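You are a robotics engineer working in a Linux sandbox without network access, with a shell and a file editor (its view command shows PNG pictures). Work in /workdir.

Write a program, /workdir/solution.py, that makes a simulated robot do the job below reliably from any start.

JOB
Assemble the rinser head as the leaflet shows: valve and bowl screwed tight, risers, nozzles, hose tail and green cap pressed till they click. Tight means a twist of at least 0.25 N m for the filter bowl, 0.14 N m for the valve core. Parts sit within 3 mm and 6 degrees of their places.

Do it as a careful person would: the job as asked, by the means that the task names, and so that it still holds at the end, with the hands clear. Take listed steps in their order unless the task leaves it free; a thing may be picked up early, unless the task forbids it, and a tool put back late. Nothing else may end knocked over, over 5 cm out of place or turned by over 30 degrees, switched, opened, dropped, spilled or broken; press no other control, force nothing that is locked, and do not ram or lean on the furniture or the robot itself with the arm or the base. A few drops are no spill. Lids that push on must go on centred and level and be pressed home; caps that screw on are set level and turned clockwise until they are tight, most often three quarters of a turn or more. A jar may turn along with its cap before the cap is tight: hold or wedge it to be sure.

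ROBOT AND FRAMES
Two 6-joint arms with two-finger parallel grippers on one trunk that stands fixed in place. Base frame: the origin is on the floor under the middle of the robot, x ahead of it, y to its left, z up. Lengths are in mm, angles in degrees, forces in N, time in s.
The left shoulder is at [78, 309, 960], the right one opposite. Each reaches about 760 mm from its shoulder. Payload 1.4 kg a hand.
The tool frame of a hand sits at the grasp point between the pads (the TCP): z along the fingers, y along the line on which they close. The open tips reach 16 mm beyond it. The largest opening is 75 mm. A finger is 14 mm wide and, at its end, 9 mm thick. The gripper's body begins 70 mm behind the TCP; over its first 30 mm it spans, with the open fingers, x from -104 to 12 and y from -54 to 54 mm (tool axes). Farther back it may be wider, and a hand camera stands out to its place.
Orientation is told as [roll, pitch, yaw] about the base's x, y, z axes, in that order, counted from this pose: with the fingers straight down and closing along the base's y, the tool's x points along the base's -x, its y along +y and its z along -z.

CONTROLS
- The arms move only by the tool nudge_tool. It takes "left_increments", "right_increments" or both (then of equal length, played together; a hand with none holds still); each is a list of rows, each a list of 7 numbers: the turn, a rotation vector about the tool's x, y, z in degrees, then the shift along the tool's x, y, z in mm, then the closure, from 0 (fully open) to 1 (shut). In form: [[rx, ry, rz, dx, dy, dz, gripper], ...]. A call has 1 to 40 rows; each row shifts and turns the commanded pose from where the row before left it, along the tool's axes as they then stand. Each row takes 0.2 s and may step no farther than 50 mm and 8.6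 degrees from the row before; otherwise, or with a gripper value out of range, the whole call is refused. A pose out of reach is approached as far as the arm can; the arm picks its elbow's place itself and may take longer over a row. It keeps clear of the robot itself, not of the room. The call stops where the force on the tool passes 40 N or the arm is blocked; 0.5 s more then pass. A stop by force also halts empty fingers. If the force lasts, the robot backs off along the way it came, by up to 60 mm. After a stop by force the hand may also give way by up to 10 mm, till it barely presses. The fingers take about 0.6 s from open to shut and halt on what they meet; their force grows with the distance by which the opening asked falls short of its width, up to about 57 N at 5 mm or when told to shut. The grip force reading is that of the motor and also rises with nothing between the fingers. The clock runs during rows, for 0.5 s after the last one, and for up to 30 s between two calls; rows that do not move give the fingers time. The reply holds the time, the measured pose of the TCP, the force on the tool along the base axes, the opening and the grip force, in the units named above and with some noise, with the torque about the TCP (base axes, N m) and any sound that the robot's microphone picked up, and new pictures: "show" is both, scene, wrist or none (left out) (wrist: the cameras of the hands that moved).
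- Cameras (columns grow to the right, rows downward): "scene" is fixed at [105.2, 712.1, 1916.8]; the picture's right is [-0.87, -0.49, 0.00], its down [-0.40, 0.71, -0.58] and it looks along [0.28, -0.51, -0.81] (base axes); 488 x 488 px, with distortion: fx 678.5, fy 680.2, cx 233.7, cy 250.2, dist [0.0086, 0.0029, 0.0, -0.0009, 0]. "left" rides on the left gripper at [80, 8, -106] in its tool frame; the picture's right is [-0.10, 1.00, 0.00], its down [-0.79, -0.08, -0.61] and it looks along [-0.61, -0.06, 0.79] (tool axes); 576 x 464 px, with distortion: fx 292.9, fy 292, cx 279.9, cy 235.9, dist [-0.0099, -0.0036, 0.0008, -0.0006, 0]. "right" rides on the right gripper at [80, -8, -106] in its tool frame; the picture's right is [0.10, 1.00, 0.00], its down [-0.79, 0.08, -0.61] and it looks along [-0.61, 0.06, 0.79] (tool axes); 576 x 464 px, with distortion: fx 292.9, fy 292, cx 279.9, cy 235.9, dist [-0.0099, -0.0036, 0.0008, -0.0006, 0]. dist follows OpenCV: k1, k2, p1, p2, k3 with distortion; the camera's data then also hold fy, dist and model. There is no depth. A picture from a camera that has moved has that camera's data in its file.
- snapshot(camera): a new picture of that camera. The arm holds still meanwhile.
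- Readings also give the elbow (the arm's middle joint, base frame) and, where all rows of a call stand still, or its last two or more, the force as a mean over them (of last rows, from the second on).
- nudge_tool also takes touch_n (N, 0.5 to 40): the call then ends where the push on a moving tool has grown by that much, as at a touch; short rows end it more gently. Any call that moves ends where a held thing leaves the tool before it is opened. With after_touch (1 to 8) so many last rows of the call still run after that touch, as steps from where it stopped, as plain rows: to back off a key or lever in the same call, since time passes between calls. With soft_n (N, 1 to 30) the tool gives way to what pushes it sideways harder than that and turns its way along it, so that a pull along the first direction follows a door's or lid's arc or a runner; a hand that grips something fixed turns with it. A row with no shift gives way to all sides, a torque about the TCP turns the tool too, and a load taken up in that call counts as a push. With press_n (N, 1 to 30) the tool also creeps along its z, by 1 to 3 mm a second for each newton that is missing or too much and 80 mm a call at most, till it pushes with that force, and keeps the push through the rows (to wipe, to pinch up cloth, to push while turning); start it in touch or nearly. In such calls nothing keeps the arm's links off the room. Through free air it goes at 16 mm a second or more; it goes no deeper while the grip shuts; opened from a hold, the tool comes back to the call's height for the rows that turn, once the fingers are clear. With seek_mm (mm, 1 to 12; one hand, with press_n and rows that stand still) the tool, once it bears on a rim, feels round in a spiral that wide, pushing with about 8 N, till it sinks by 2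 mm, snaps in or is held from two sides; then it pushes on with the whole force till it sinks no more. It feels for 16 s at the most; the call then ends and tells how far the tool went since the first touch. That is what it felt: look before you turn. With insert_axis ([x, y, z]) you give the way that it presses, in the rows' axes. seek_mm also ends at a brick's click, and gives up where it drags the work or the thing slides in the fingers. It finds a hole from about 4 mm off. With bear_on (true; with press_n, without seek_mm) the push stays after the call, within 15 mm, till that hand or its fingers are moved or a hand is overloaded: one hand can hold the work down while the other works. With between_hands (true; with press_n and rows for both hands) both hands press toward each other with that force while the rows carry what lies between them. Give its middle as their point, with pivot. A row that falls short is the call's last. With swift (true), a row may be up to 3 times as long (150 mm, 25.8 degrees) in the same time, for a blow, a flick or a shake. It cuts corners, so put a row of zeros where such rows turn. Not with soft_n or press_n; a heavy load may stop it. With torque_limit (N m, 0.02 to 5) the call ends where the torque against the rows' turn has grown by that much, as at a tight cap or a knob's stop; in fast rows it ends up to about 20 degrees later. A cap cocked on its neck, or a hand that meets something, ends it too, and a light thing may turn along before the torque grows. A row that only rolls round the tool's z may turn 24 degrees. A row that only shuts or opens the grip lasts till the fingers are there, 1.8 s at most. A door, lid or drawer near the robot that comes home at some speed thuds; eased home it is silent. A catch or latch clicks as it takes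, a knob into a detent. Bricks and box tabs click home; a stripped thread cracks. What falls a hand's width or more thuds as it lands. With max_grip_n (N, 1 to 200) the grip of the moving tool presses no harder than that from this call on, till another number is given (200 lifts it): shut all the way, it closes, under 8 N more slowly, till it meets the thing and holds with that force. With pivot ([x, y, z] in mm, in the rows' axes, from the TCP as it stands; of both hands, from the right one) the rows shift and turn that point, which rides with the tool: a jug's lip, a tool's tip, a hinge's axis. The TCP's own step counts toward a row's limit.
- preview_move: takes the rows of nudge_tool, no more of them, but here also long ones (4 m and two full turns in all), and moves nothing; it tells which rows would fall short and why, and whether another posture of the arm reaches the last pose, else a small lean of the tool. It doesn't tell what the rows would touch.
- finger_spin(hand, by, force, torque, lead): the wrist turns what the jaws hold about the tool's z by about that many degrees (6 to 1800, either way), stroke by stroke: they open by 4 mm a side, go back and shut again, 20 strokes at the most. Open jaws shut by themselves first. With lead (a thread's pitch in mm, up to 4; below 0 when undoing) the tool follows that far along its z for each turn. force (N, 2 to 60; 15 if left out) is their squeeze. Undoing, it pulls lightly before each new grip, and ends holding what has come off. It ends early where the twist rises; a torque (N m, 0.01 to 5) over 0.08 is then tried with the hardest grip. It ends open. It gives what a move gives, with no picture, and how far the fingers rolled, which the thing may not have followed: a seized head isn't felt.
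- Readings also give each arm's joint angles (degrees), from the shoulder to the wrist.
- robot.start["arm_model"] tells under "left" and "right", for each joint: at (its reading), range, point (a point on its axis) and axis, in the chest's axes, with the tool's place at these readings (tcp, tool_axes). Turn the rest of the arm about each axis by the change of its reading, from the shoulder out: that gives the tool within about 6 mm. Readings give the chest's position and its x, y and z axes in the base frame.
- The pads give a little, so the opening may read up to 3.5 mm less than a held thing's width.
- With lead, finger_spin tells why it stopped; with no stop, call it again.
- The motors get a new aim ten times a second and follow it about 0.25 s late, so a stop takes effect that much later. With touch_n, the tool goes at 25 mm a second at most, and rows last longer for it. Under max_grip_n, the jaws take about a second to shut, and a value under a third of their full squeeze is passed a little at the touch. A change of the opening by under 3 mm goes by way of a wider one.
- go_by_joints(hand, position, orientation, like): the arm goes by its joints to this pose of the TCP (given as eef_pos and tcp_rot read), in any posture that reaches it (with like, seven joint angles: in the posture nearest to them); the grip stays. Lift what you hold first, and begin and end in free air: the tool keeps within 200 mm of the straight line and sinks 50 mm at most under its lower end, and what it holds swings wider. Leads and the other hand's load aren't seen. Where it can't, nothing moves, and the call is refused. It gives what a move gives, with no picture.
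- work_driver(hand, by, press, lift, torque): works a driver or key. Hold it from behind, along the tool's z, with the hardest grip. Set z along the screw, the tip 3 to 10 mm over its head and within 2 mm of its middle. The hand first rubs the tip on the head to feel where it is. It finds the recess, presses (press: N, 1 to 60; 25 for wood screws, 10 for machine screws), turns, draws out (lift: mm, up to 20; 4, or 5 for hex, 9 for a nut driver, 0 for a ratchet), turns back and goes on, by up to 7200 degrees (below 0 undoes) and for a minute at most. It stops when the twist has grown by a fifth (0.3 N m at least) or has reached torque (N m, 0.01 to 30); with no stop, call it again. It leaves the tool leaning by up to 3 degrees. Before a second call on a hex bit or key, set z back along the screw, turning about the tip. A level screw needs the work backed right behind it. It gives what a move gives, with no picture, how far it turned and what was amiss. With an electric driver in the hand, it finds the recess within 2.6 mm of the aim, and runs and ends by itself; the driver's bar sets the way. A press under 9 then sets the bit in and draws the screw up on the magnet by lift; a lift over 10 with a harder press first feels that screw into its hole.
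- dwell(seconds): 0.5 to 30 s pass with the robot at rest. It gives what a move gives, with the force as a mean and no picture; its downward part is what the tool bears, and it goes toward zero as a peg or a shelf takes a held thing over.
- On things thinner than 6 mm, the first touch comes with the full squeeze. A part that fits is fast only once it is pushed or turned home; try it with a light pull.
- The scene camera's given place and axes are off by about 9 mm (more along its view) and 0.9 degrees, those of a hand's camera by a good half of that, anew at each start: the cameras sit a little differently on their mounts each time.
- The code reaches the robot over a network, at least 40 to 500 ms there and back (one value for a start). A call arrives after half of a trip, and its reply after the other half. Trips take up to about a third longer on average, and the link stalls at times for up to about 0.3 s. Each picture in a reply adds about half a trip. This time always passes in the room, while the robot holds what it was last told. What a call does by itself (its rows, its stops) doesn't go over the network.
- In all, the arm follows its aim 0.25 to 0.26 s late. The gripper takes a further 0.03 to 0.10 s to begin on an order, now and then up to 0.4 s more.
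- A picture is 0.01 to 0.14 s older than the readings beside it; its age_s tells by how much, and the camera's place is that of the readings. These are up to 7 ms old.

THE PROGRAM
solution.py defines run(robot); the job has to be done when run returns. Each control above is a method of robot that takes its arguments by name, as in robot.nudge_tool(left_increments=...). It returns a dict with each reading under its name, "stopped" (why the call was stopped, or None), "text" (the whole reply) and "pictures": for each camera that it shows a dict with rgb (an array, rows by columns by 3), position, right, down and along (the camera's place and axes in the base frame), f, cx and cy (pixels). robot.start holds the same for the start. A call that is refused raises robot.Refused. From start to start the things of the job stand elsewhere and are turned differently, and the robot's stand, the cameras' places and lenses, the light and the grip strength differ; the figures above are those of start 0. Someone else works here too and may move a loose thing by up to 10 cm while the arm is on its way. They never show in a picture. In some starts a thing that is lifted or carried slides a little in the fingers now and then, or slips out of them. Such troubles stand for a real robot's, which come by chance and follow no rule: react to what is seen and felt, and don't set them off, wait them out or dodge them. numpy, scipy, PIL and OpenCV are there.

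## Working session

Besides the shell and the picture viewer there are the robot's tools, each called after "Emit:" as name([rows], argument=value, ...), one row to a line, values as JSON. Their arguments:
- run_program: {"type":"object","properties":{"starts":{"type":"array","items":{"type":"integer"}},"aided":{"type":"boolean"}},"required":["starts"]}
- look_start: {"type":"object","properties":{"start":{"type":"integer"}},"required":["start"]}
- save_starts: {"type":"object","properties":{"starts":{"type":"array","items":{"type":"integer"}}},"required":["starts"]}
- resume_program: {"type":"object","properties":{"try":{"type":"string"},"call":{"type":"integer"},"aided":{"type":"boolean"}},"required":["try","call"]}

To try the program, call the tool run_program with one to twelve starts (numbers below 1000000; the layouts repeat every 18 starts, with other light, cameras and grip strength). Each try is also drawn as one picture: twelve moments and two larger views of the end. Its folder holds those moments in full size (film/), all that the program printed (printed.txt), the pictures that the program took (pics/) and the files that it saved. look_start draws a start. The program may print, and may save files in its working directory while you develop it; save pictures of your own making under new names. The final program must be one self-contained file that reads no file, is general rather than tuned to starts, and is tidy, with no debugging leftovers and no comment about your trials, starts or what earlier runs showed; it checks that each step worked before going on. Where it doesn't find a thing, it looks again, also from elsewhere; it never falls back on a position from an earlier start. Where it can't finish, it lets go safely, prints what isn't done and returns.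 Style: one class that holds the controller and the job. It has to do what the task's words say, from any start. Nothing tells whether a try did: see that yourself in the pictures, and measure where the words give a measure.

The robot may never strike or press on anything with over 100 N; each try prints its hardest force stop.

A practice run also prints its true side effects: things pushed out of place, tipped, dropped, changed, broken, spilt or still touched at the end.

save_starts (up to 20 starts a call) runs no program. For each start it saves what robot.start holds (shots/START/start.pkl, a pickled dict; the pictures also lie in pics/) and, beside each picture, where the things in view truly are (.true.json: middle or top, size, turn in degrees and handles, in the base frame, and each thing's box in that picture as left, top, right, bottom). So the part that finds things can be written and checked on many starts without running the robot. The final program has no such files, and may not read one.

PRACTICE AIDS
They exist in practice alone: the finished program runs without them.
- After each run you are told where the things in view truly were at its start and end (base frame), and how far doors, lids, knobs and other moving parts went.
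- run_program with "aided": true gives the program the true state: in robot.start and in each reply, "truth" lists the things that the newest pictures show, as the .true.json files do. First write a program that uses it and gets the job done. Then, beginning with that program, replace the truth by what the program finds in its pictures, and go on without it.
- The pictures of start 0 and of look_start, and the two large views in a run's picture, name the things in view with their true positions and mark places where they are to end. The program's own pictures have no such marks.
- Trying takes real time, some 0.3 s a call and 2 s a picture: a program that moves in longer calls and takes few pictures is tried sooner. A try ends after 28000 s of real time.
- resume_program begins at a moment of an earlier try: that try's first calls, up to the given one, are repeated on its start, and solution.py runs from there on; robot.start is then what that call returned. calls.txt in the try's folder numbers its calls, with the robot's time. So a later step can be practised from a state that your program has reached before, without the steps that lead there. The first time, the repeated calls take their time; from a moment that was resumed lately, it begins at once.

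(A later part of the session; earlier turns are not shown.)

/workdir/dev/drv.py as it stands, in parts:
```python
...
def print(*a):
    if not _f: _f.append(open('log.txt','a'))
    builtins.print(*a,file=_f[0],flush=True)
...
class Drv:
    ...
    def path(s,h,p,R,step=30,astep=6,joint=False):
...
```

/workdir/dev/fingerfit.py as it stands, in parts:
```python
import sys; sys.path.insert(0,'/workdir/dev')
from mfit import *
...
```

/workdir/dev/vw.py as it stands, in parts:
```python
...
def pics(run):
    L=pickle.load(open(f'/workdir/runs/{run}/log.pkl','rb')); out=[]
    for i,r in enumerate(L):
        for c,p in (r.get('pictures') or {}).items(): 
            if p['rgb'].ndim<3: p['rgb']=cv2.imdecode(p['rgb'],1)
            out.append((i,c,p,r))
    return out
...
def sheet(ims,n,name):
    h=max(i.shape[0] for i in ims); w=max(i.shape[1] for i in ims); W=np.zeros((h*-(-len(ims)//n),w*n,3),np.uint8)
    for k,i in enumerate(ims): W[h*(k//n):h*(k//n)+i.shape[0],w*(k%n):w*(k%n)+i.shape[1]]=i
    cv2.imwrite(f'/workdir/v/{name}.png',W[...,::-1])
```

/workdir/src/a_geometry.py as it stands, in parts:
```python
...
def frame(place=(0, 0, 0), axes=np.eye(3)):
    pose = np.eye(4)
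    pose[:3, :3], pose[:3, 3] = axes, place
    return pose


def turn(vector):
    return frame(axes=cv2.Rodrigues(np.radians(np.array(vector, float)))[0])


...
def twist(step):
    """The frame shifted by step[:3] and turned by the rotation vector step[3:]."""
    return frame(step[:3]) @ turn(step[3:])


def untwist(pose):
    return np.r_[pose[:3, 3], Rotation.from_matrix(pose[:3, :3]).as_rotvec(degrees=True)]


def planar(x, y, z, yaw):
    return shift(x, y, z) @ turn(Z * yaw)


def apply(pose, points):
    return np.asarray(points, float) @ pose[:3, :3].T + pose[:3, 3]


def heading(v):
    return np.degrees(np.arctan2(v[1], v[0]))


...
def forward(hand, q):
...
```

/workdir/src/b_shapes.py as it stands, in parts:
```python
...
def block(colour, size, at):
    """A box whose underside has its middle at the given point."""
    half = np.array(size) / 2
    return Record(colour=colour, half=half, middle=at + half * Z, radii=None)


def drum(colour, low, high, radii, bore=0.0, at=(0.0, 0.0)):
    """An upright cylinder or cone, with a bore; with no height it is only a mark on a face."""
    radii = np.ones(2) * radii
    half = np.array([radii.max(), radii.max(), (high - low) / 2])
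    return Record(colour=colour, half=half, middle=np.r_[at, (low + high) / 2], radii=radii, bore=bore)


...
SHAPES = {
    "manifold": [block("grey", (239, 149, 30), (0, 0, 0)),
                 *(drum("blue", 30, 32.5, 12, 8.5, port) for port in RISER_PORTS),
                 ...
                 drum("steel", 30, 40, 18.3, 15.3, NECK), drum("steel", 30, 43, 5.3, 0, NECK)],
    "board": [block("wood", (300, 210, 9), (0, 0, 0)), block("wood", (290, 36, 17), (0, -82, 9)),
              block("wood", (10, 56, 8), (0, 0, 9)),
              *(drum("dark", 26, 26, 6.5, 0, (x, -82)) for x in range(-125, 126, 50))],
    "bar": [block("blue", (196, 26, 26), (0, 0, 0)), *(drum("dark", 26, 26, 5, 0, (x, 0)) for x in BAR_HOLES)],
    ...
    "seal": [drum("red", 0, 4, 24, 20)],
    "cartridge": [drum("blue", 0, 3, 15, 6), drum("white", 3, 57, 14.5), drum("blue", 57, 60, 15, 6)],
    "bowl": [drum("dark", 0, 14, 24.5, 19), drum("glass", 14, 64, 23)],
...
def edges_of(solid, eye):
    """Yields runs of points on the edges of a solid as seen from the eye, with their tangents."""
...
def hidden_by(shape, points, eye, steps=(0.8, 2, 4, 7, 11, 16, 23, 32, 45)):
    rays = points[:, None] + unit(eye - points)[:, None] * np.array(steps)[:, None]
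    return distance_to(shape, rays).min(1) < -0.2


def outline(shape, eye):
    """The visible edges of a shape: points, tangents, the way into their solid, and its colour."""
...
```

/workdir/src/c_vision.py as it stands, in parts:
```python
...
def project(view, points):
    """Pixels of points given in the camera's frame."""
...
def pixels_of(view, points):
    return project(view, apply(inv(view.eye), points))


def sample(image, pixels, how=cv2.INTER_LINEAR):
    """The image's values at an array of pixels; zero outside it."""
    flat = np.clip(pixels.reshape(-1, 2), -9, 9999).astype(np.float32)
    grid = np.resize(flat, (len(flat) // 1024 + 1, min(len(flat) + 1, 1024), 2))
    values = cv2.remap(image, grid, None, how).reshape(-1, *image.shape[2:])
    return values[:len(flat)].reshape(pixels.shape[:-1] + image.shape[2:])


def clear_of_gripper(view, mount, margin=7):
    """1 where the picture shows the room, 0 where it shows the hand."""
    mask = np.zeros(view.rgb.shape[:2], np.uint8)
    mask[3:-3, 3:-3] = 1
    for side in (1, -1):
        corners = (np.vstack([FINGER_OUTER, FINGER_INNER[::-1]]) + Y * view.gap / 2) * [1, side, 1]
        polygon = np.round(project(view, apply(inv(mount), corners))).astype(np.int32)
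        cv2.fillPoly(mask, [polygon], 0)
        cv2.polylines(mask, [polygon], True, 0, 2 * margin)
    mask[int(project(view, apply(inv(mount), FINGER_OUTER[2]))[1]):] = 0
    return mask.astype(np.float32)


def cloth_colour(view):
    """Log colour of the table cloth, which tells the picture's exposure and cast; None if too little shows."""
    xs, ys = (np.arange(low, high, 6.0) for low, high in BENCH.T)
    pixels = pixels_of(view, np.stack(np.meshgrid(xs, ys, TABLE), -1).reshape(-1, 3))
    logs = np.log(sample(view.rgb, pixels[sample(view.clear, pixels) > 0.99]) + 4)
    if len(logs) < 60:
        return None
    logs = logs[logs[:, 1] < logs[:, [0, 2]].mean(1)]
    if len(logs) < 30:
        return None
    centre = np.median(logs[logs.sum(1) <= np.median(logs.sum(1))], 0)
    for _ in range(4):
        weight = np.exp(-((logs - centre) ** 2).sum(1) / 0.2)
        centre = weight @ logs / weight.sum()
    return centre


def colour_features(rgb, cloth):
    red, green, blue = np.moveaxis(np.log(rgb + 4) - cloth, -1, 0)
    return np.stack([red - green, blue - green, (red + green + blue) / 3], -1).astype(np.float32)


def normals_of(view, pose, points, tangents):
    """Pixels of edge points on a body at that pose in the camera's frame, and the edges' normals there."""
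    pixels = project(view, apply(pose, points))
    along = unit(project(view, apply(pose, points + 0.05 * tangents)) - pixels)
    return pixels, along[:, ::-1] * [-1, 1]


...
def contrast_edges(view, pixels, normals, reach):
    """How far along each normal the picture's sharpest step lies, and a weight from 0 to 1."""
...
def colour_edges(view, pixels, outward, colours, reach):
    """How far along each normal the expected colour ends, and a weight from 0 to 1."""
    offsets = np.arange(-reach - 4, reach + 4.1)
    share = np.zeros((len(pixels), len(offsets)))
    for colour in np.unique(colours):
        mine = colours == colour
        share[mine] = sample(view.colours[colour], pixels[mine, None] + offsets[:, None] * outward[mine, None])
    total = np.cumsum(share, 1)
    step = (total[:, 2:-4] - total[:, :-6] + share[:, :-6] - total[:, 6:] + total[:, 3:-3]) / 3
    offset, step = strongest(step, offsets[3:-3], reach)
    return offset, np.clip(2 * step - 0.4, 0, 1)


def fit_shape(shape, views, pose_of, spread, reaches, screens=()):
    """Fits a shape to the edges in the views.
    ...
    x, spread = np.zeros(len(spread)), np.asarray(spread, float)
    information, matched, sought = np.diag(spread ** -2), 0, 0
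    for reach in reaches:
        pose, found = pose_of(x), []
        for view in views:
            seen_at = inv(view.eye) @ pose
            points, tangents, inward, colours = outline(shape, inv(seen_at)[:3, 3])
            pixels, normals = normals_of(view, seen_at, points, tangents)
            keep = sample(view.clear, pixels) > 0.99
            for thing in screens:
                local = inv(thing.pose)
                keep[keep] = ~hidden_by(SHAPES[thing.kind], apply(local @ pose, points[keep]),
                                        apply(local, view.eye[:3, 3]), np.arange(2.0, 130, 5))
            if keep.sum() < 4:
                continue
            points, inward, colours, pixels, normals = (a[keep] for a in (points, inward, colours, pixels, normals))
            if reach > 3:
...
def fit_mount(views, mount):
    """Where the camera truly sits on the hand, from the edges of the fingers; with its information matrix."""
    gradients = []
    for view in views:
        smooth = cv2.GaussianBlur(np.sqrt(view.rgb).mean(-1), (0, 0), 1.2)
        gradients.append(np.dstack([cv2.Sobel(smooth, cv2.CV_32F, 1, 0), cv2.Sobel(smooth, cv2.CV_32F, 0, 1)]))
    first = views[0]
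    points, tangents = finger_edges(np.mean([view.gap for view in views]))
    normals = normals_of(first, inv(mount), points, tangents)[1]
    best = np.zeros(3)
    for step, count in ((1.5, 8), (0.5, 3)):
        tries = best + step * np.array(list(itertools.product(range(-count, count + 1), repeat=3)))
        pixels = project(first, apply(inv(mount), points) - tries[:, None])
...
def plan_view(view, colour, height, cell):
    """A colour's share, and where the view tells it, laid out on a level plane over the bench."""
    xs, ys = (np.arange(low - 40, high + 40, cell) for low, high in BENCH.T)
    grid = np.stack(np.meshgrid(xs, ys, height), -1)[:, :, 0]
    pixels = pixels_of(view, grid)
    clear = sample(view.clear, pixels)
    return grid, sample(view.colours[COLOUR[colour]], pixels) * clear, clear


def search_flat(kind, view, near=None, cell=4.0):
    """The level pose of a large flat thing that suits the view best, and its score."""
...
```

```bash
cd /workdir/src; python3 - <<'E'
s=open('c_vision.py').read()
s=s.replace('''    return values[:len(flat)].reshape(pixels.shape[:-1] + image.shape[2:])
''','''    return values[:len(flat)].reshape(pixels.shape[:-1] + image.shape[2:]).astype(np.float32)


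def is_clear(view, pixels):
    return sample(view.clear, pixels, cv2.INTER_NEAREST) > 0


def share_of(view, colour, pixels):
    return sample(view.colours[colour], pixels) / 255
''')
s=s.replace("    return mask.astype(np.float32)","    return mask")
s=s.replace("pixels[sample(view.clear, pixels) > 0.99]","pixels[is_clear(view, pixels)]")
s=s.replace("keep = sample(view.clear, pixels) > 0.99","keep = is_clear(view, pixels)")
s=s.replace("sample(view.colours[colour], pixels[mine, None]","share_of(view, colour, pixels[mine, None]")
s=s.replace("clear = sample(view.clear, pixels)\n    return grid, sample(view.colours[COLOUR[colour]], pixels) * clear, clear","clear = is_clear(view, pixels)\n    return grid, share_of(view, COLOUR[colour], pixels) * clear, clear")
s=s.replace("np.log(rgb + 4)","np.log(rgb + np.float32(4))").replace("np.sqrt(view.rgb).mean(-1)","np.sqrt(view.rgb, dtype=np.float32).mean(-1)")
s=s.replace('''def normals_of(''','''def colour_shares(rgb, cloth):
    """For each named colour, a picture of how likely each pixel shows it, from 0 to 255."""
    features = colour_features(rgb, cloth)
    likelihood = np.zeros((len(COLOUR),) + rgb.shape[:2], np.float32)
    for name, weight, mean, (a, b, c, d, e, f) in PALETTE:
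        whiten = np.float32([[a, b, c], [0, d, e], [0, 0, f]])
        apart = cv2.transform(features, np.c_[whiten, -whiten @ mean].astype(np.float32))
        likelihood[COLOUR[name]] += weight * a * d * f / (1 + cv2.transform(apart * apart, np.ones((1, 3))) / 9) ** 6
    return (255 * likelihood / (likelihood.sum(0) + 1e-3)).astype(np.uint8)


def normals_of(''')
open('c_vision.py','w').write(s)
E
cat > a_palette.py <<'E'
PALETTE = [(n,1,m,(1/s[0],0,0,1/s[1],0,1/s[2])) for n,m,s in [
('cloth',(0,0,0),(.04,.04,.35)),('wood',(.1,-.45,.65),(.08,.15,.25)),('grey',(-.14,-.02,.5),(.04,.04,.2)),('blue',(-.6,.35,.35),(.2,.15,.35)),
('brass',(.2,-1,-.2),(.15,.35,.5)),('steel',(-.08,-.08,.2),(.04,.04,.5)),('dark',(-.1,0,-1),(.15,.15,.4)),('white',(-.08,-.08,.95),(.04,.05,.15)),
('yellow',(.1,-1.1,.55),(.1,.3,.25)),('red',(.9,-.1,0),(.3,.15,.3)),('glass',(-.4,.15,-.4),(.12,.1,.3)),('green',(-.9,-.5,0),(.3,.2,.3))]]
COLOUR = {name: index for index, name in enumerate(dict.fromkeys(row[0] for row in PALETTE))}
E
cat > d_calib.py <<'E'
# ---------------------------------------------------------------- the controller and the job

LANDMARKS = ("manifold", "board")
JOINT_DOUBT = np.array([1.2, 1.2, 1.2, 2.5, 2.5, 2.5])


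class RinserAssembly:
    """Finds the parts with the hand cameras and builds the rinser head from them."""

    def __init__(self, robot):
        self.robot, self.reading = robot, robot.start
        self.offsets = {hand: np.zeros(6) for hand in HANDS}
        self.mount_error = {hand: np.zeros(6) for hand in HANDS}
        self.mount_seen, self.mount_told, self.cloth = {}, {}, {}
        self.sightings, self.landmarks, self.parts = [], {}, []

    # ------------------------------------------------------------ calibration

    def tool_reading(self, hand):
        axes = Rotation.from_euler("xyz", self.reading[hand + "_tcp_rot"], degrees=True).as_matrix()
        return frame(self.reading[hand + "_eef_pos"], axes @ FINGERS_DOWN)

    def joints(self, hand):
        return np.delete(np.array(self.reading[hand + "_joint angles"], float), 2)

    def mount(self, hand):
        return self.mount_told[hand] @ twist(self.mount_error[hand])

    def raw_view(self, hand):
        picture = self.reading["pictures"][hand]
        left, _, right = np.linalg.svd(np.array([picture["right"], picture["down"], picture["along"]], float).T)
        told, q = frame(picture["position"], left @ right), self.joints(hand)
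        return Record(hand=hand, rgb=np.ascontiguousarray(picture["rgb"]), dist=picture["dist"], q=q,
                      focal=np.array([picture["f"], picture["fy"]]), centre=np.array([picture["cx"], picture["cy"]]),
                      gap=self.reading[hand + "_finger_gap"], on_tool=inv(self.tool_reading(hand)) @ told,
                      on_arm=inv(forward(hand, q)) @ told)

    def eye_of(self, view, change=np.zeros(12)):
        arm = forward(view.hand, view.q + self.offsets[view.hand] + change[:6])
        return arm @ view.on_arm @ twist(self.mount_error[view.hand] + change[6:])

    def develop(self, view):
        """Adds to a raw view the camera's true pose, the hand's outline and the colours."""
        view.eye, view.clear = self.eye_of(view), clear_of_gripper(view, self.mount(view.hand))
        cloth, usual = cloth_colour(view), self.cloth[view.hand]
        exposure = 0 if cloth is None or np.ptp(cloth - usual) > 0.06 else np.clip((cloth - usual).mean(), -0.4, 0.4)
        view.colours = colour_shares(view.rgb, usual + exposure)
        return view

    def know_camera(self, views):
        """Learns a hand camera's seat and colour cast from its first raw views."""
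        hand = views[0].hand
        first = views[0].on_tool
        self.mount_told[hand] = first @ twist(np.mean([untwist(inv(first) @ view.on_tool) for view in views], 0))
        self.mount_seen[hand] = fit_mount(views, self.mount_told[hand])
        self.mount_error[hand] = self.mount_seen[hand][0]
        for view in views:
            view.eye, view.clear = self.eye_of(view), clear_of_gripper(view, self.mount(hand))
        self.cloth[hand] = np.median([c for c in map(cloth_colour, views) if c is not None], 0)

    def sight(self, kind, view, guess, reaches, screens=()):
        """Measures a landmark's full pose from one view; None where its edges aren't found."""
        spread = np.array([1, 1, 1, 0.2, 0.2, 0.2]) * (2 + reaches[0])
        fit = fit_shape(SHAPES[kind], [view], lambda x: view.eye @ twist(x) @ inv(view.eye) @ guess,
                        spread, reaches, screens)
        return fit if fit.matched > max(50, 0.35 * fit.sought) else None

    def adjust(self):
        """One least-squares step for the joints' offsets, the cameras' seats and the landmarks' poses."""
        size = 12 * len(HANDS) + 3 * len(LANDMARKS)
        information, pull = np.eye(size) * 1e-6, np.zeros(size)
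        for k, hand in enumerate(HANDS):
            joints, seat = slice(12 * k, 12 * k + 6), slice(12 * k + 6, 12 * k + 12)
            seen, weight = self.mount_seen.get(hand, (np.zeros(6), np.eye(6)))
            information[joints, joints] += np.diag(JOINT_DOUBT ** -2)
            information[seat, seat] += weight
            pull[joints] -= self.offsets[hand] / JOINT_DOUBT ** 2
            pull[seat] -= weight @ (self.mount_error[hand] - seen)
        for view, kind, seen, doubt in self.sightings:
            def miss(change):
                pose = self.landmarks[kind].pose @ planar(*change[12:14], 0, change[14])
                return untwist(inv(self.eye_of(view, change[:12])) @ pose @ inv(seen))

            now = miss(np.zeros(15))
            slopes = np.stack([miss(0.01 * step) - now for step in np.eye(15)], 1) / 0.01
            weight = inv(doubt + 0.15 ** 2 * slopes[:, :6] @ slopes[:, :6].T + np.diag([0.1] * 3 + [0.002] * 3))
            newest = view is self.sightings[-1][0]
            weight /= 1 if newest else max(1, now @ weight @ now / 15)
            index = np.r_[12 * HANDS.index(view.hand) + np.arange(12), 24 + 3 * LANDMARKS.index(kind) + np.arange(3)]
            information[np.ix_(index, index)] += slopes.T @ weight @ slopes
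            pull[index] -= slopes.T @ weight @ now
        step = np.linalg.solve(information, pull)
        for hand, change in zip(HANDS, step[:24].reshape(2, 12)):
            self.offsets[hand] = self.offsets[hand] + change[:6]
            self.mount_error[hand] = self.mount_error[hand] + change[6:]
        for kind, (x, y, yaw) in zip(LANDMARKS, step[24:].reshape(2, 3)):
            if kind in self.landmarks:
                self.landmarks[kind].pose = self.landmarks[kind].pose @ planar(x, y, 0, yaw)

    def calibrate(self, views):
        """Finds the manifold and the board in the views and learns from them where the hands truly are."""
        def coverage(pair):
            shape = SHAPES[pair[1]]
            share = plan_view(pair[0], shape[0].colour, TABLE + 2 * shape[0].half[2], 8.0)[1]
            return cv2.blur(share, (25, 25)).max()

        pairs = sorted(itertools.product(views, LANDMARKS), key=coverage, reverse=True)
        for view, kind in pairs:
            view.eye = self.eye_of(view)
            known = self.landmarks.get(kind)
            score, guess = search_flat(kind, view, known and known.pose)
            if score < (0.2 if known else 0.4):
                continue
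            guesses = [guess] if known or kind == "manifold" else [guess, guess @ turn(Z * 180)]
            fits = [self.sight(kind, view, pose, (16, 8, 4, 3, 2, 1.5)) for pose in guesses]
            fit, guess = max(zip(fits, guesses), key=lambda pair: pair[0].matched if pair[0] else 0)
            if fit:
                self.landmarks.setdefault(kind, Record(kind=kind, pose=guess))
                self.sightings.append((view, kind, inv(view.eye) @ fit.pose, inv(fit.information)))
                self.adjust()
        for _ in range(3):
            self.adjust()
        for view in views:
            view.eye = self.eye_of(view)
            view.eye = self.anchored(view)

    def anchored(self, view):
        """The camera's pose, corrected by what the view shows of the landmarks."""
        slopes = np.stack([untwist(inv(view.eye) @ self.eye_of(view, 0.01 * step)) for step in np.eye(12)[:6]], 1) * 100
        information, pull = inv(0.2 ** 2 * slopes @ slopes.T + np.diag([0.3] * 3 + [0.005] * 3)), np.zeros(6)
        for other, kind, seen, doubt in self.sightings:
            if other is view:
                weight = inv(doubt + np.diag([0.1] * 3 + [0.002] * 3))
                information += weight
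                pull += weight @ untwist(inv(view.eye) @ self.landmarks[kind].pose @ inv(seen))
        return view.eye @ twist(np.linalg.solve(information, pull))

E
cat > /workdir/dev/boot.py <<'E'
import sys,os; sys.path.insert(0,'/workdir/dev')
import pickle,time,glob
def assemble(): return ''.join(open(f).read() for f in sorted(glob.glob('/workdir/src/[a-z]_*.py')))
_src=assemble(); _fn=f'/tmp/rinser_{os.getpid()}.py'; open(_fn,'w').write(_src); exec(compile(_src,_fn,'exec'))
cv2.setNumThreads(1)
import vw
np.set_printoptions(precision=2,suppress=True,linewidth=200)
KIND={'rinser manifold':'manifold','bowl seal':'seal','filter cartridge':'cartridge','spray bar':'bar','filter bowl':'bowl','hose tail':'tail','valve core':'core','valve cap':'cap','riser pipe':'riser','spray nozzle':'nozzle','rinser parts board':'board'}
def runname(s): return f'00{6 if s<9 else 7}_start{s}'
def load(s):
    P=vw.pics(runname(s)); J=RinserAssembly(Record(start=P[0][3])); V=[]; T={}
    for i,c,p,r in P:
        if c!='scene': J.reading=r; v=J.raw_view(c); v.tag=r.get('tag'); V.append(v)
        for t in r.get('truth',[]):
            if t['name'] in KIND and not any(k[0]==KIND[t['name']] and norm(np.subtract(k[1],t['centre']))<8 for k in T): T[KIND[t['name']],tuple(t['centre'])]=t
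    return J,V,[dict(t,kind=k[0]) for k,t in T.items()]
def overlay(v,things,z=2,box=None,gain=1,label=None):
    im=cv2.resize(np.clip(v.rgb*float(gain),0,255).astype(np.uint8),None,fx=z,fy=z,interpolation=cv2.INTER_CUBIC)
    for kind,pose in things:
        pts=outline(SHAPES[kind],(inv(pose)@v.eye)[:3,3])[0]
        for u in pixels_of(v,apply(pose,pts)):
            if np.abs(u).max()<2000: cv2.circle(im,tuple(np.round((u+.5)*z-.5).astype(int)),1 if z>1.5 else 0,(255,0,255),-1)
    if box is not None:
        c,w=box; u=np.round((pixels_of(v,c)+.5)*z).astype(int); im=cv2.getRectSubPix(im,(int(w*z),int(w*z)),(float(u[0]),float(u[1])))
    im=np.ascontiguousarray(im[::-1,::-1])
    if label is not None: cv2.putText(im,str(label),(3,12),0,0.45,(80,255,80),1)
    return im
def pmap(f,items):
    import multiprocessing as mp
    with mp.get_context('fork').Pool(2) as p: return p.map(f,items,1)
E
cat > /workdir/dev/cal.py <<'E'
exec(open('/workdir/dev/boot.py').read())
def one(s):
    J,V,T=load(s); t=time.time(); S=[v for v in V if v.tag=='survey']
    for h in HANDS: J.know_camera([v for v in S if v.hand==h])
    for v in S: J.develop(v)
    J.calibrate(S); out=f'{s} {time.time()-t:.0f}s '+''.join(v.hand[0]+k[0]+' ' for v,k,_,_ in J.sightings)
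    for k in LANDMARKS:
        tr=[t for t in T if t['kind']==k][0]
        if k in J.landmarks: p=J.landmarks[k].pose; out+=f"\n   {k} {p[:2,3]-tr['centre'][:2]} {(heading(p[:,0])-tr['yaw']+180)%360-180:.1f}"
    E=np.array([untwist(inv(J.eye_of(v))@J.landmarks[k].pose@inv(seen)) for v,k,seen,_ in J.sightings])
    out+=f" res {np.sqrt((E**2).mean(0))} dm {np.r_[tuple((J.mount_error[h]-J.mount_seen[h][0])[:3] for h in HANDS)]}"
    print(out,flush=True)
    for v in V:
        if v.tag!='survey': J.develop(v)
    for v in V: v.colours=None
    J.robot=None; J.reading=None
    pickle.dump((J,V,T),open(f'/workdir/cache/{s}.pkl','wb'))
if __name__=='__main__': pmap(one,[int(a) for a in sys.argv[1:]] or range(18))
E
mkdir -p /workdir/cache; cd /workdir/dev; export OMP_NUM_THREADS=1 OPENBLAS_NUM_THREADS=1; python3 cal.py 0 1 2 3
```

```text
0 19s lb lb lb rb rm rm lm rm rm rm rm lm rm 
   manifold [-13.69 -10.28] -0.5
   board [-13.04  -9.09] 0.4 res [5.41 7.13 5.76 1.34 1.32 0.75] dm [-0.03 -0.15  0.03  0.55 -0.73  0.04]
1 22s lb lb lb rb rm rm rm lm lm rm rm rm rm 
   manifold [ 3.51 -4.3 ] -0.8
   board [ 7.92 -4.57] 179.1 res [3.49 7.57 6.41 0.9  0.74 0.53] dm [ 0.44  0.29 -0.01 -0.36  0.21 -0.02]
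2 21s lb lb lb lb rb rb lb rm rm rm rm rm lm lm 
   manifold [ -0.75 -18.14] -1.7
   board [ 13.62 -16.18] -1.7 res [12.2   4.22 10.77  0.59  1.78  1.19] dm [ 0.24 -0.06  0.03 -0.06 -0.29  0.03]
3 20s lb lb lb rb lb rb rb rm rm rm rm lm rm 
   manifold [ 4.01 16.19] 1.7
   board [-16.66  14.57] 1.0 res [ 5.79 10.55  6.87  1.18  0.82  0.57] dm [-0.08 -0.05 -0.01  0.12 -0.24  0.04]
```

```bash
cd /workdir/dev; cat > /tmp/t.py <<'E'
exec(open('/workdir/dev/boot.py').read())
J,V,T=pickle.load(open('/workdir/cache/0.pkl','rb')); ims=[]
for v,k,seen,d in J.sightings[:9]:
    ims.append(overlay(v,[(k,v.eye@seen)],1,label=(v.hand,k))[110:])
vw.sheet(ims,3,'a')
E
python3 /tmp/t.py
```

```text
(no output)
```

View /workdir/v/a.png

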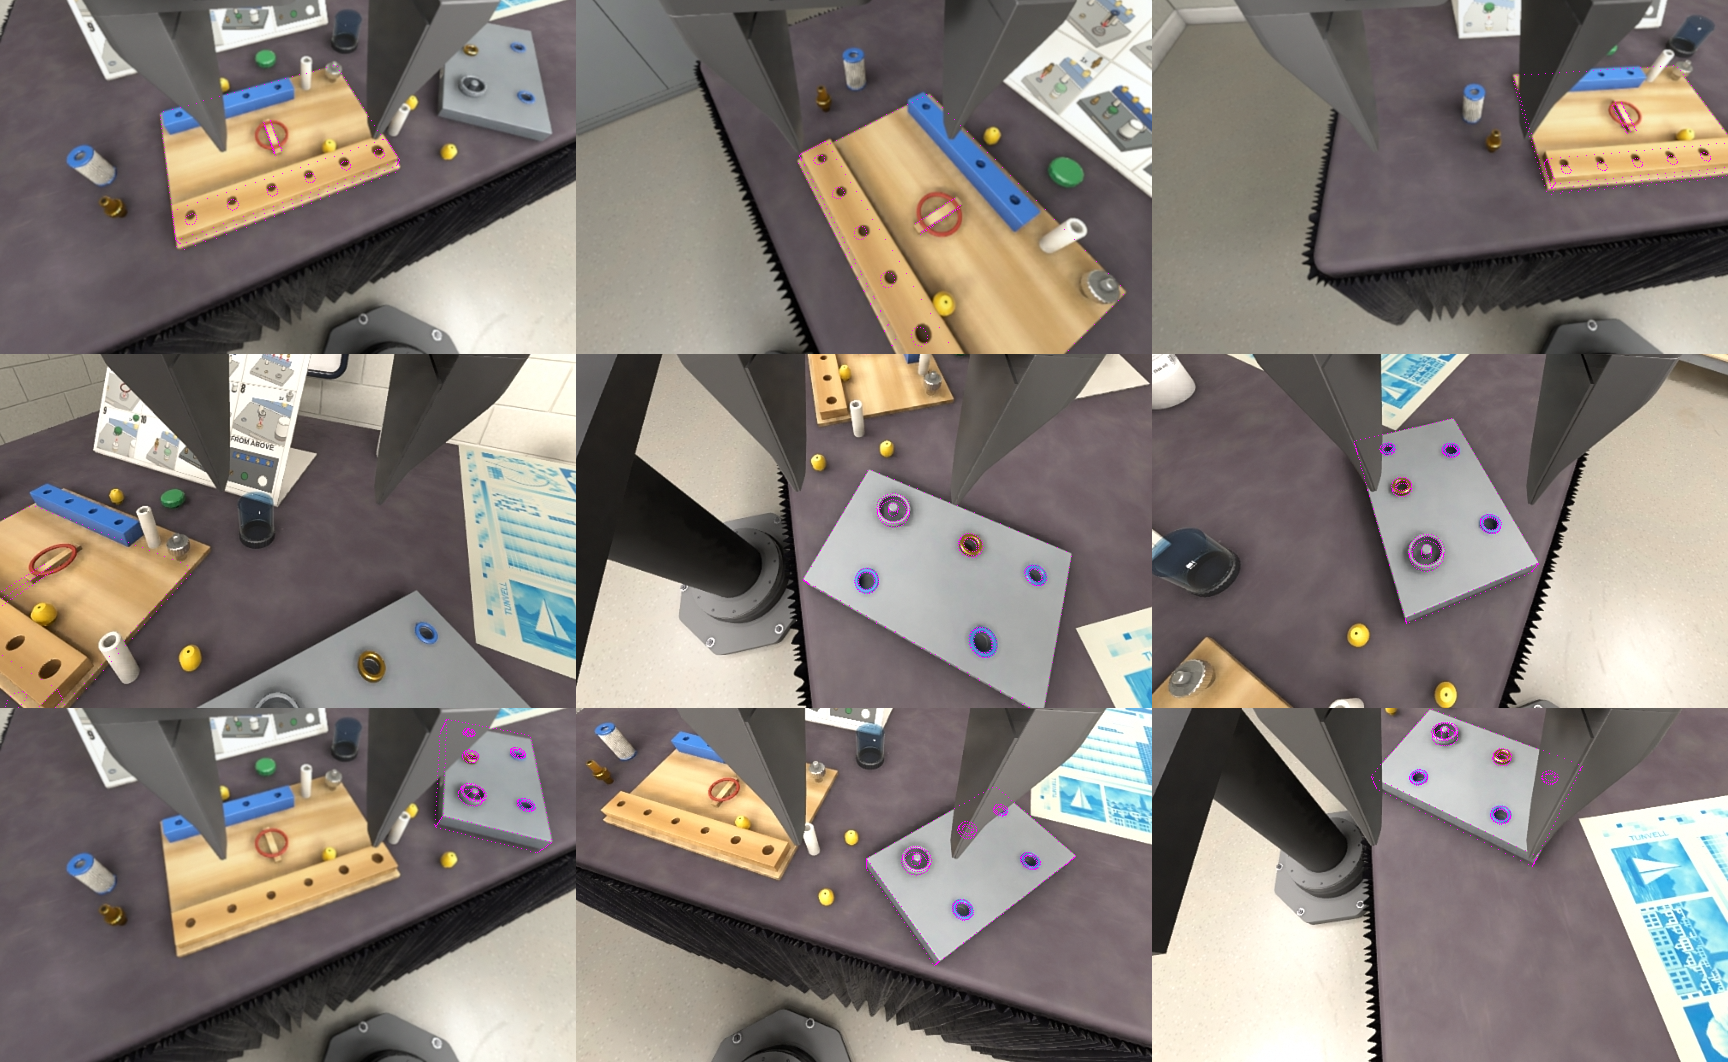

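```bash
cd /workdir/dev; cat > /tmp/t.py <<'E'
exec(open('/workdir/dev/boot.py').read())
_sf=search_flat
def search_flat(kind,*a): return (0,None) if kind=='board' else _sf(kind,*a)
ims=[]
for s in (13,17):
    J,V,T=load(s); S=[v for v in V if v.hand=='right']; J.know_camera([v for v in S if v.tag=='survey'])
    for v in S: J.develop(v)
    J.calibrate(S)
    tr={t['kind']:t for t in T}; m=tr['manifold']; b=tr['board']
    E=np.array([untwist(inv(J.eye_of(v))@J.landmarks[k].pose@inv(seen)) for v,k,seen,_ in J.sightings]); p=J.landmarks['manifold'].pose
    print(len(E),np.sqrt((E**2).mean(0)),p[:2,3]-m['centre'][:2],heading(p[:,0])-m['yaw'],J.offsets['right'],J.mount_error['right']-J.mount_seen['right'][0])
    B=planar(*b['centre'][:2],740,b['yaw'])
    v=max([v for v in S if v.tag=='survey'],key=lambda v:is_clear(v,pixels_of(v,apply(B,[[x,-82,26] for x in range(-150,151,10)]))).sum())
    for z in (9,26):
        G=np.stack(np.meshgrid(np.arange(-170,170,.4),np.arange(-125,25,.4),z),-1)[:,:,0]
        im=sample(v.rgb,pixels_of(v,apply(B,G)),cv2.INTER_CUBIC).astype(np.uint8)
        for x in range(-150,151,25): im[:8,int((x+170)/.4)]=(0,255,0); im[-8:,int((x+170)/.4)]=(0,255,0); im[::6,int((x+170)/.4)]=(0,255,0)
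        for y in range(-105,25,10): im[int((y+125)/.4),::6]=(0,255,0)
        ims.append(im)
vw.sheet(ims,2,'a')
E
python3 /tmp/t.py
```

```text
12 [2.3  3.45 1.37 0.47 0.29 0.3 ] [14.79 -2.14] -0.5871088695552587 [-0.   -0.12 -1.67 -2.    0.83 -1.02] [-1.15 -0.22  0.22 -0.11  0.43 -0.12]
11 [5.96 2.71 4.83 0.62 0.64 0.81] [-15.97   5.82] -0.4552789028340669 [-0.01  0.   -0.5   4.7  -0.58  3.44] [-0.58 -0.29  0.09 -0.14  0.22 -0.06]
```

View /workdir/v/a.png

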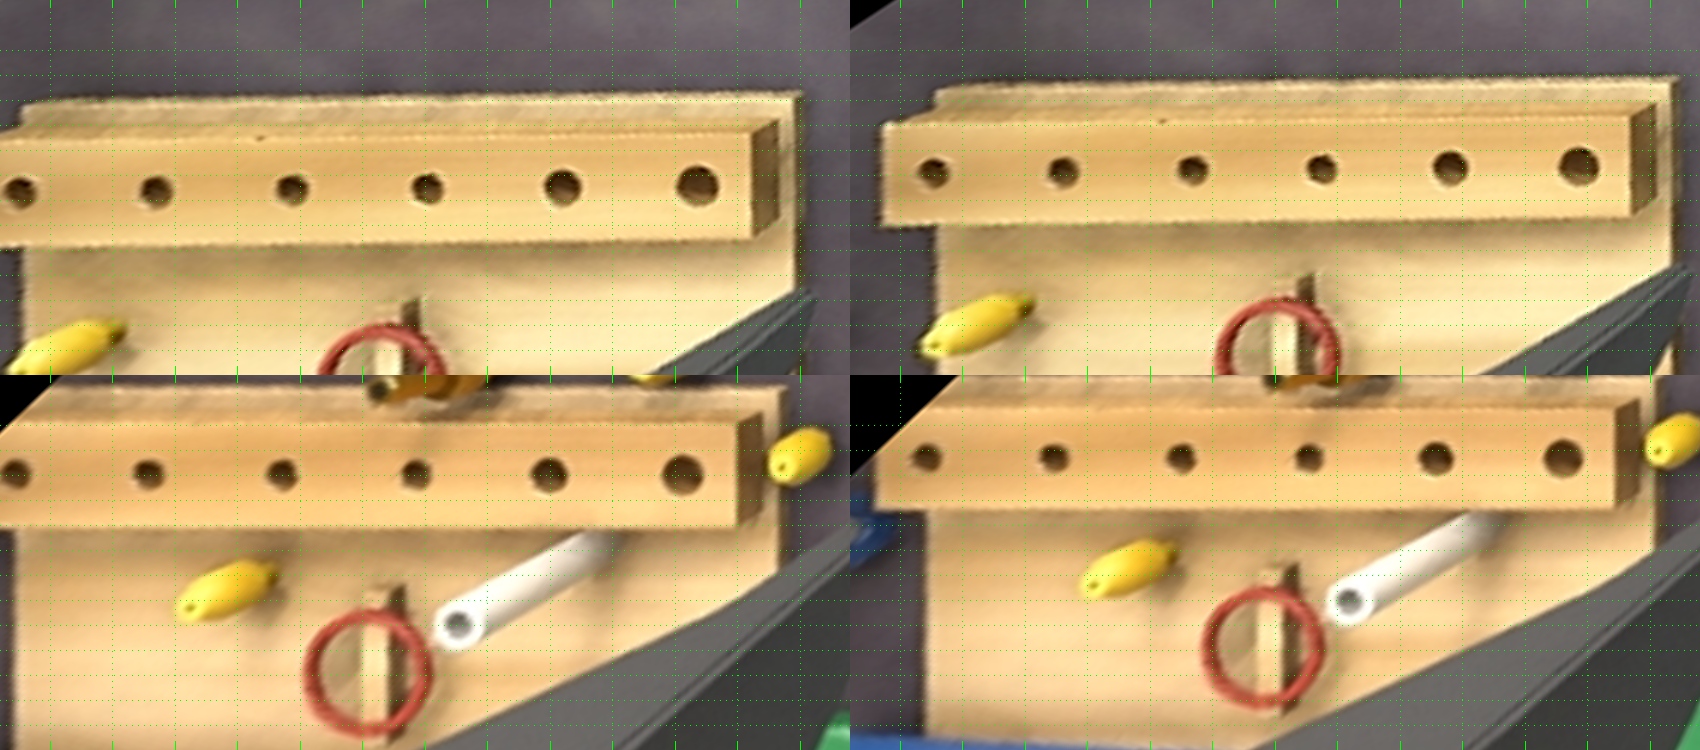

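```bash
cd /workdir/dev; cat > /tmp/t.py <<'E'
exec(open('/workdir/dev/boot.py').read())
_sf=search_flat
def search_flat(kind,*a): return (0,None) if kind=='board' else _sf(kind,*a)
ims=[]
for s in (17,):
    J,V,T=load(s); S=[v for v in V if v.hand=='right']; J.know_camera([v for v in S if v.tag=='survey'])
    for v in S: J.develop(v)
    J.calibrate(S)
    for v,k,seen,d in J.sightings: print(v.tag,untwist(inv(J.eye_of(v))@J.landmarks[k].pose@inv(seen)),np.sqrt(np.diag(d)),v.q); ims.append(overlay(v,[(k,v.eye@seen)],1,label=(v.hand,k))[110:])
vw.sheet(ims[:9],3,'a')
E
python3 /tmp/t.py
```

```text
survey [ 0.2   0.58  0.38  0.16  0.24 -0.12] [0.82 0.99 0.5  0.16 0.14 0.08] [16.1 29.2 71.5 78.9 90.  80.5]
survey [ 0.89 -1.95 -0.59  0.1   0.28 -0.01] [1.28 0.96 0.33 0.15 0.17 0.17] [16.6 29.8 67.5 59.6 88.8 -3.6]
rinser manifold [ 0.24 -2.41 -0.69 -0.01  0.14 -0.1 ] [0.42 0.79 0.25 0.19 0.09 0.07] [14.1 57.9 40.9 76.6 92.8 39.3]
survey [-2.49  0.45  1.75 -0.13  0.17  0.23] [1.51 1.34 0.69 0.18 0.21 0.14] [26.1 21.4 75.1 83.6 89.6 11.1]
None [-3.85  0.98 -4.8   0.01  0.38  0.33] [2.23 2.02 1.44 0.25 0.28 0.19] [42.5 14.2 81.5 83.5 90.  42.3]
rinser manifold [-1.11 -1.81 -0.94 -0.05  0.18  0.24] [0.43 0.68 0.22 0.19 0.1  0.07] [ 23.4  55.7  50.5  72.5  88.8 -51.3]
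survey [ 0.03  1.73  1.52 -0.24  0.14  0.16] [1.5  1.51 1.71 0.2  0.22 0.17] [-22.5  14.3  83.5  81.6  90.2 -22.5]
valve cap [-1.71 -2.26  2.66 -0.16 -0.31 -0.25] [0.73 0.67 0.3  0.12 0.14 0.07] [ 40.5  64.3  33.   74.4 107.   63.4]
survey [ 0.    2.98  0.29  0.37 -0.25 -0.06] [1.   1.53 0.48 0.25 0.16 0.08] [ 18.   30.1  71.2  80.9  94.5 -57.3]
spray nozzle [ 5.47  7.05 -1.62 -0.34  0.79  1.13] [0.9  0.74 0.34 0.12 0.15 0.1 ] [ 43.4  49.8  61.7  65.7 104.6  78.1]
survey [ 18.3    0.03 -14.7   -1.94  -1.84  -2.36] [2.34 5.46 1.9  0.65 0.22 0.41] [-18.3  33.4  57.6  66.9  87.4  -7.9]
```

```bash
cd /workdir/src; python3 - <<'E'
s=open('b_shapes.py').read()
s=s.replace('''block("wood", (290, 36, 17), (0, -82, 9)),''','''block("wood", (290, 40, 17), (0, -80, 9)),''')
s=s.replace('''*(drum("dark", 26, 26, 6.5, 0, (x, -82)) for x in range(-125, 126, 50))]''','''*(drum("dark", 26, 26, r, 0, (50 * k - 125, -80)) for k, r in enumerate((5.8, 5.8, 5.8, 5.8, 6.5, 7.8)))]''')
open('b_shapes.py','w').write(s)
E
cd ../dev; cat > shapefit.py <<'E'
def all_edges(shape,eye):
    runs=[(p,t) for s in shape for p,t in edges_of(s,eye)]
    return np.concatenate([r[0] for r in runs]),np.concatenate([r[1] for r in runs])
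def refine_shape(make,P,items,fixed=(),iters=4,reach=1.5,dof=range(6),sig=1.0):
    "items: [views, pose]; pose free per item"
    keys=[k for k in P if k not in fixed]; n=len(keys); P={k:v+1e-3*np.pi for k,v in P.items()}; dof=list(dof)
    for it in range(iters):
        H=np.eye(n)/sig**2; g=np.zeros(n); keep=[]; E=[]
        base=make(**P); alts=[make(**{**P,k:P[k]+1e-3}) for k in keys]
        for item in items:
            views,pose=item; Js=[];rs=[];ws=[]
            for v in views:
                at=inv(v.eye)@pose; eye=inv(at)[:3,3]; pts,tan=all_edges(base,eye); px,nn=normals_of(v,at,pts,tan)
                ok=~hidden_by(base,pts,eye)&is_clear(v,px)
                if ok.sum()<8: continue
                off,w=contrast_edges(v,px[ok],nn[ok],reach); J=[]
                for a in alts:
                    q=all_edges(a,eye)[0]; J.append(((project(v,apply(at,q[ok]))-px[ok])*nn[ok]).sum(1)/1e-3 if len(q)==len(pts) else 0*off)
                for e in np.eye(6)[dof]: J.append(((project(v,apply(at@twist(e*1e-3),pts[ok]))-px[ok])*nn[ok]).sum(1)/1e-3)
                Js.append(np.array(J).T); rs.append(-off); ws.append(w/(1+(off/(reach/3))**2)); E+=list(np.abs(off[w>.5]))
            if not Js: continue
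            J=np.vstack(Js); r=np.concatenate(rs); w=np.concatenate(ws); A=J.T@(J*w[:,None]); b=J.T@(w*r); D=inv(A[n:,n:]+np.eye(len(dof))*.05)
            H+=A[:n,:n]-A[:n,n:]@D@A[n:,:n]; g+=b[:n]-A[:n,n:]@D@b[n:]; keep.append((item,D,A[n:,:n],b[n:]))
        d=-np.linalg.solve(H,g)*1.3
        for k,x in zip(keys,d): P[k]+=x
        for item,D,B,b in keep: x=np.zeros(6); x[dof]=-D@(b+B@d); item[1]=item[1]@twist(x)
    print('n',len(keep),'med',np.median(E).round(2),' '.join(f'{k}={P[k]:.2f}' for k in P),flush=True)
    return P
E
cat > /tmp/t.py <<'E'
exec(open('/workdir/dev/boot.py').read()); exec(open('/workdir/dev/shapefit.py').read())
def job(kind):
    items=[]
    for s in range(0,18,2):
        J,V,T=pickle.load(open(f'/workdir/cache/{s}.pkl','rb'))
        c=[(np.trace(d[:3,:3]),v,seen) for v,k,seen,d in J.sightings if k==kind]; c.sort(key=lambda a:a[0])
        items+=[[[v],v.eye@seen] for _,v,seen in c[:3]]
    if kind=='board':
        mk=lambda L,W,h,rl,rw,rh,ry,bl,bw,bh,p,r1,r2,r3,hy:[block('wood',(L,W,h),(0,0,0)),block('wood',(rl,rw,rh-h),(0,ry,h)),block('wood',(bw,bl,bh-h),(0,0,h)),*(drum('dark',rh,rh,r,0,(p*(k-2.5),hy)) for k,r in enumerate((r1,r1,r1,r1,r2,r3)))]
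        P=dict(L=300,W=210,h=9,rl=290,rw=40,rh=26,ry=-80,bl=56,bw=10,bh=17,p=50,r1=5.8,r2=6.5,r3=7.8,hy=-80)
        for reach in(3,2,1.5): P=refine_shape(mk,P,items,('p','h'),reach=reach)
    else:
        mk=lambda L,W,h,rx,ry,r1,b1,h1,hx,hy,r2,b2,vx,vy,r3,b3,h3,nx,ny,r4,b4,h4,r5,h5:[block('grey',(L,W,h),(0,0,30-h)),drum('blue',30,h1,r1,b1,(-rx,ry)),drum('blue',30,h1,r1,b1,(rx,ry)),drum('blue',30,h1,r2,b2,(hx,hy)),drum('brass',30,h3,r3,b3,(vx,vy)),drum('steel',30,h4,r4,b4,(nx,ny)),drum('steel',30,h5,r5,0,(nx,ny))]
        P=dict(L=239,W=149,h=30,rx=60,ry=46,r1=12,b1=8.5,h1=32.5,hx=-90,hy=-35,r2=10,b2=6.3,vx=-22,vy=-35,r3=12,b3=7.7,h3=37,nx=68,ny=-35,r4=18.3,b4=15.3,h4=40,r5=5.3,h5=43)
        for reach in(2,1.5,1.5): P=refine_shape(mk,P,items,('rx',),reach=reach)
pmap(job,['board','manifold'])
E
export OMP_NUM_THREADS=1 OPENBLAS_NUM_THREADS=1; python3 cal.py 0 2 4 6 8 10 12 14 16 | cut -c1-150; python3 /tmp/t.py
```

```text
2 18s lb lb lb lb rb rb lb rm rm rm rm rm lm lm 
   manifold [ -0.51 -18.06] -1.8
   board [ 12.62 -17.83] -2.1 res [11.81  9.26  8.82  1.46  1.4   0.73] dm [ 0.31 -0.07  0.03 -0.06 -0.29  0.04]
0 18s lb lb lb lb rb rb rm rm lm rm rm rm rm lm rm 
   manifold [-14.01 -19.69] -1.9
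   board [-15.03 -21.77] -2.5 res [ 5.13 10.02  5.38  0.66  0.83  0.43] dm [ 0.38  0.22  0.08  0.33 -0.54  0.07]
4 18s lb lb lb rm rb rm rm rm rm lm lm rm 
   manifold [-1.94  0.64] -0.1
   board [ 1.35 -5.51] -0.4 res [ 7.86 11.49  3.82  1.29  0.88  1.28] dm [ 0.07 -0.1   0.03  0.36 -0.41  0.04]
6 19s lb lb lb rb rm rb rm lm rm lb rm rm rm lm rm 
   manifold [-9.9  -7.43] -1.0
   board [-1.65 -8.3 ] -1.0 res [ 7.82 10.85  6.3   1.59  1.26  1.1 ] dm [-0.14 -0.12  0.02  0.   -0.31  0.02]
8 18s lb rb rm rm rm rm lm rm rm lm rm 
   manifold [  2.54 -21.47] -2.3
   board [ 14.76 -20.43] 177.6 res [5.96 5.71 3.14 0.89 0.77 0.52] dm [-0.11  0.01 -0.01 -0.11  0.03 -0.01]
10 18s rb lb lb lb lb rb rb rm rm rm lm rm rb rm lm rm rm 
   manifold [ -4.38 -14.95] -1.9
   board [ 11.01 -14.23] -1.8 res [5.36 9.56 6.95 1.48 1.11 0.69] dm [-0.06  0.02 -0.01 -0.01 -0.02 -0.04]
12 17s lb lb lb lb lm rm rm lb rm rm rb rm lm 
   manifold [-5.57 -7.71] -0.0
   board [-0.29 -4.26] -0.4 res [9.04 9.45 4.85 1.34 1.38 0.53] dm [ 1.16  0.47  0.04  0.07 -0.33  0.05]
14 18s lb lb rb lb lb lb rb rm rb rb rm rm lm rm rm rm rm lm 
   manifold [-0.23 -6.15] -0.6
   board [ 3.85 -5.77] -0.1 res [7.12 9.21 7.07 1.3  1.12 0.45] dm [ 0.56  0.28 -0.    0.03 -0.31  0.03]
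16 19s lb rb lb rm rm rb rm rm rm rm lm lm 
   manifold [ 0.26 10.28] 1.4
   board [-50.92   8.3 ] 1.8 res [16.31  5.37  4.87  1.36  0.88  0.53] dm [ 0.05 -0.05  0.01  0.3  -0.66  0.12]
n 26 med 0.22 L=298.61 W=208.01 h=9.00 rl=290.30 rw=39.73 rh=24.82 ry=-77.08 bl=56.00 bw=9.17 bh=15.00 p=50.00 r1=5.66 r2=6.63 r3=7.64 hy=-77.04
n 26 med 0.17 L=299.03 W=209.02 h=9.01 rl=289.98 rw=39.78 rh=25.35 ry=-77.59 bl=56.01 bw=9.37 bh=15.92 p=50.01 r1=5.68 r2=6.64 r3=7.63 hy=-77.59
n 27 med 0.27 L=239.11 W=149.42 h=20.50 rx=60.00 ry=45.95 r1=12.32 b1=8.23 h1=31.79 hx=-90.01 hy=-34.97 r2=10.28 b2=6.12 vx=-21.99 vy=-34.98 r3=11.20 b3=7.43 h3=36.20 nx=67.99 ny=-34.96 r4=18.06 b4=15.70 h4=40.89 r5=5.40 h5=44.41
n 26 med 0.15 L=299.37 W=209.49 h=9.01 rl=289.90 rw=39.79 rh=25.48 ry=-77.89 bl=56.01 bw=9.44 bh=16.26 p=50.01 r1=5.68 r2=6.64 r3=7.64 hy=-77.90
n 27 med 0.23 L=239.24 W=149.51 h=20.61 rx=60.01 ry=45.94 r1=12.38 b1=8.20 h1=31.80 hx=-90.07 hy=-34.98 r2=10.34 b2=6.08 vx=-22.08 vy=-35.00 r3=11.24 b3=7.37 h3=36.30 nx=68.04 ny=-34.98 r4=18.35 b4=15.70 h4=40.98 r5=5.44 h5=44.37
n 27 med 0.23 L=239.28 W=149.53 h=20.63 rx=60.01 ry=45.94 r1=12.40 b1=8.19 h1=31.77 hx=-90.09 hy=-34.98 r2=10.35 b2=6.08 vx=-22.09 vy=-35.01 r3=11.25 b3=7.36 h3=36.29 nx=68.06 ny=-34.99 r4=18.36 b4=15.71 h4=40.96 r5=5.45 h5=44.36
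```

```bash
cd /workdir/dev; cat > /tmp/t.py <<'E'
exec(open('/workdir/dev/boot.py').read())
ims=[]
for s in (0,2,10,12,14,16):
    J,V,T=pickle.load(open(f'/workdir/cache/{s}.pkl','rb'))
    c=[]
    for v,k,seen,d in J.sightings:
        if k=='manifold':
            e=inv(seen)[:3,3]
            for p in ([120,75,15],[-120,75,15],[120,-75,15],[-120,-75,15]):
                p=np.array(p,float); dd=e-p
                if is_clear(v,project(v,apply(seen,[p,p*1.15]))).all(): c.append((min(dd[0]*np.sign(p[0]),dd[1]*np.sign(p[1]))/norm(dd)**2,v,seen,p))
    _,v,seen,p=max(c,key=lambda a:a[0]); ims.append(overlay(v,[('manifold',v.eye@seen)],5,(apply(v.eye@seen,p),100),gain=1.5))
vw.sheet(ims,3,'a')
E
python3 /tmp/t.py
```

```text
(no output)
```

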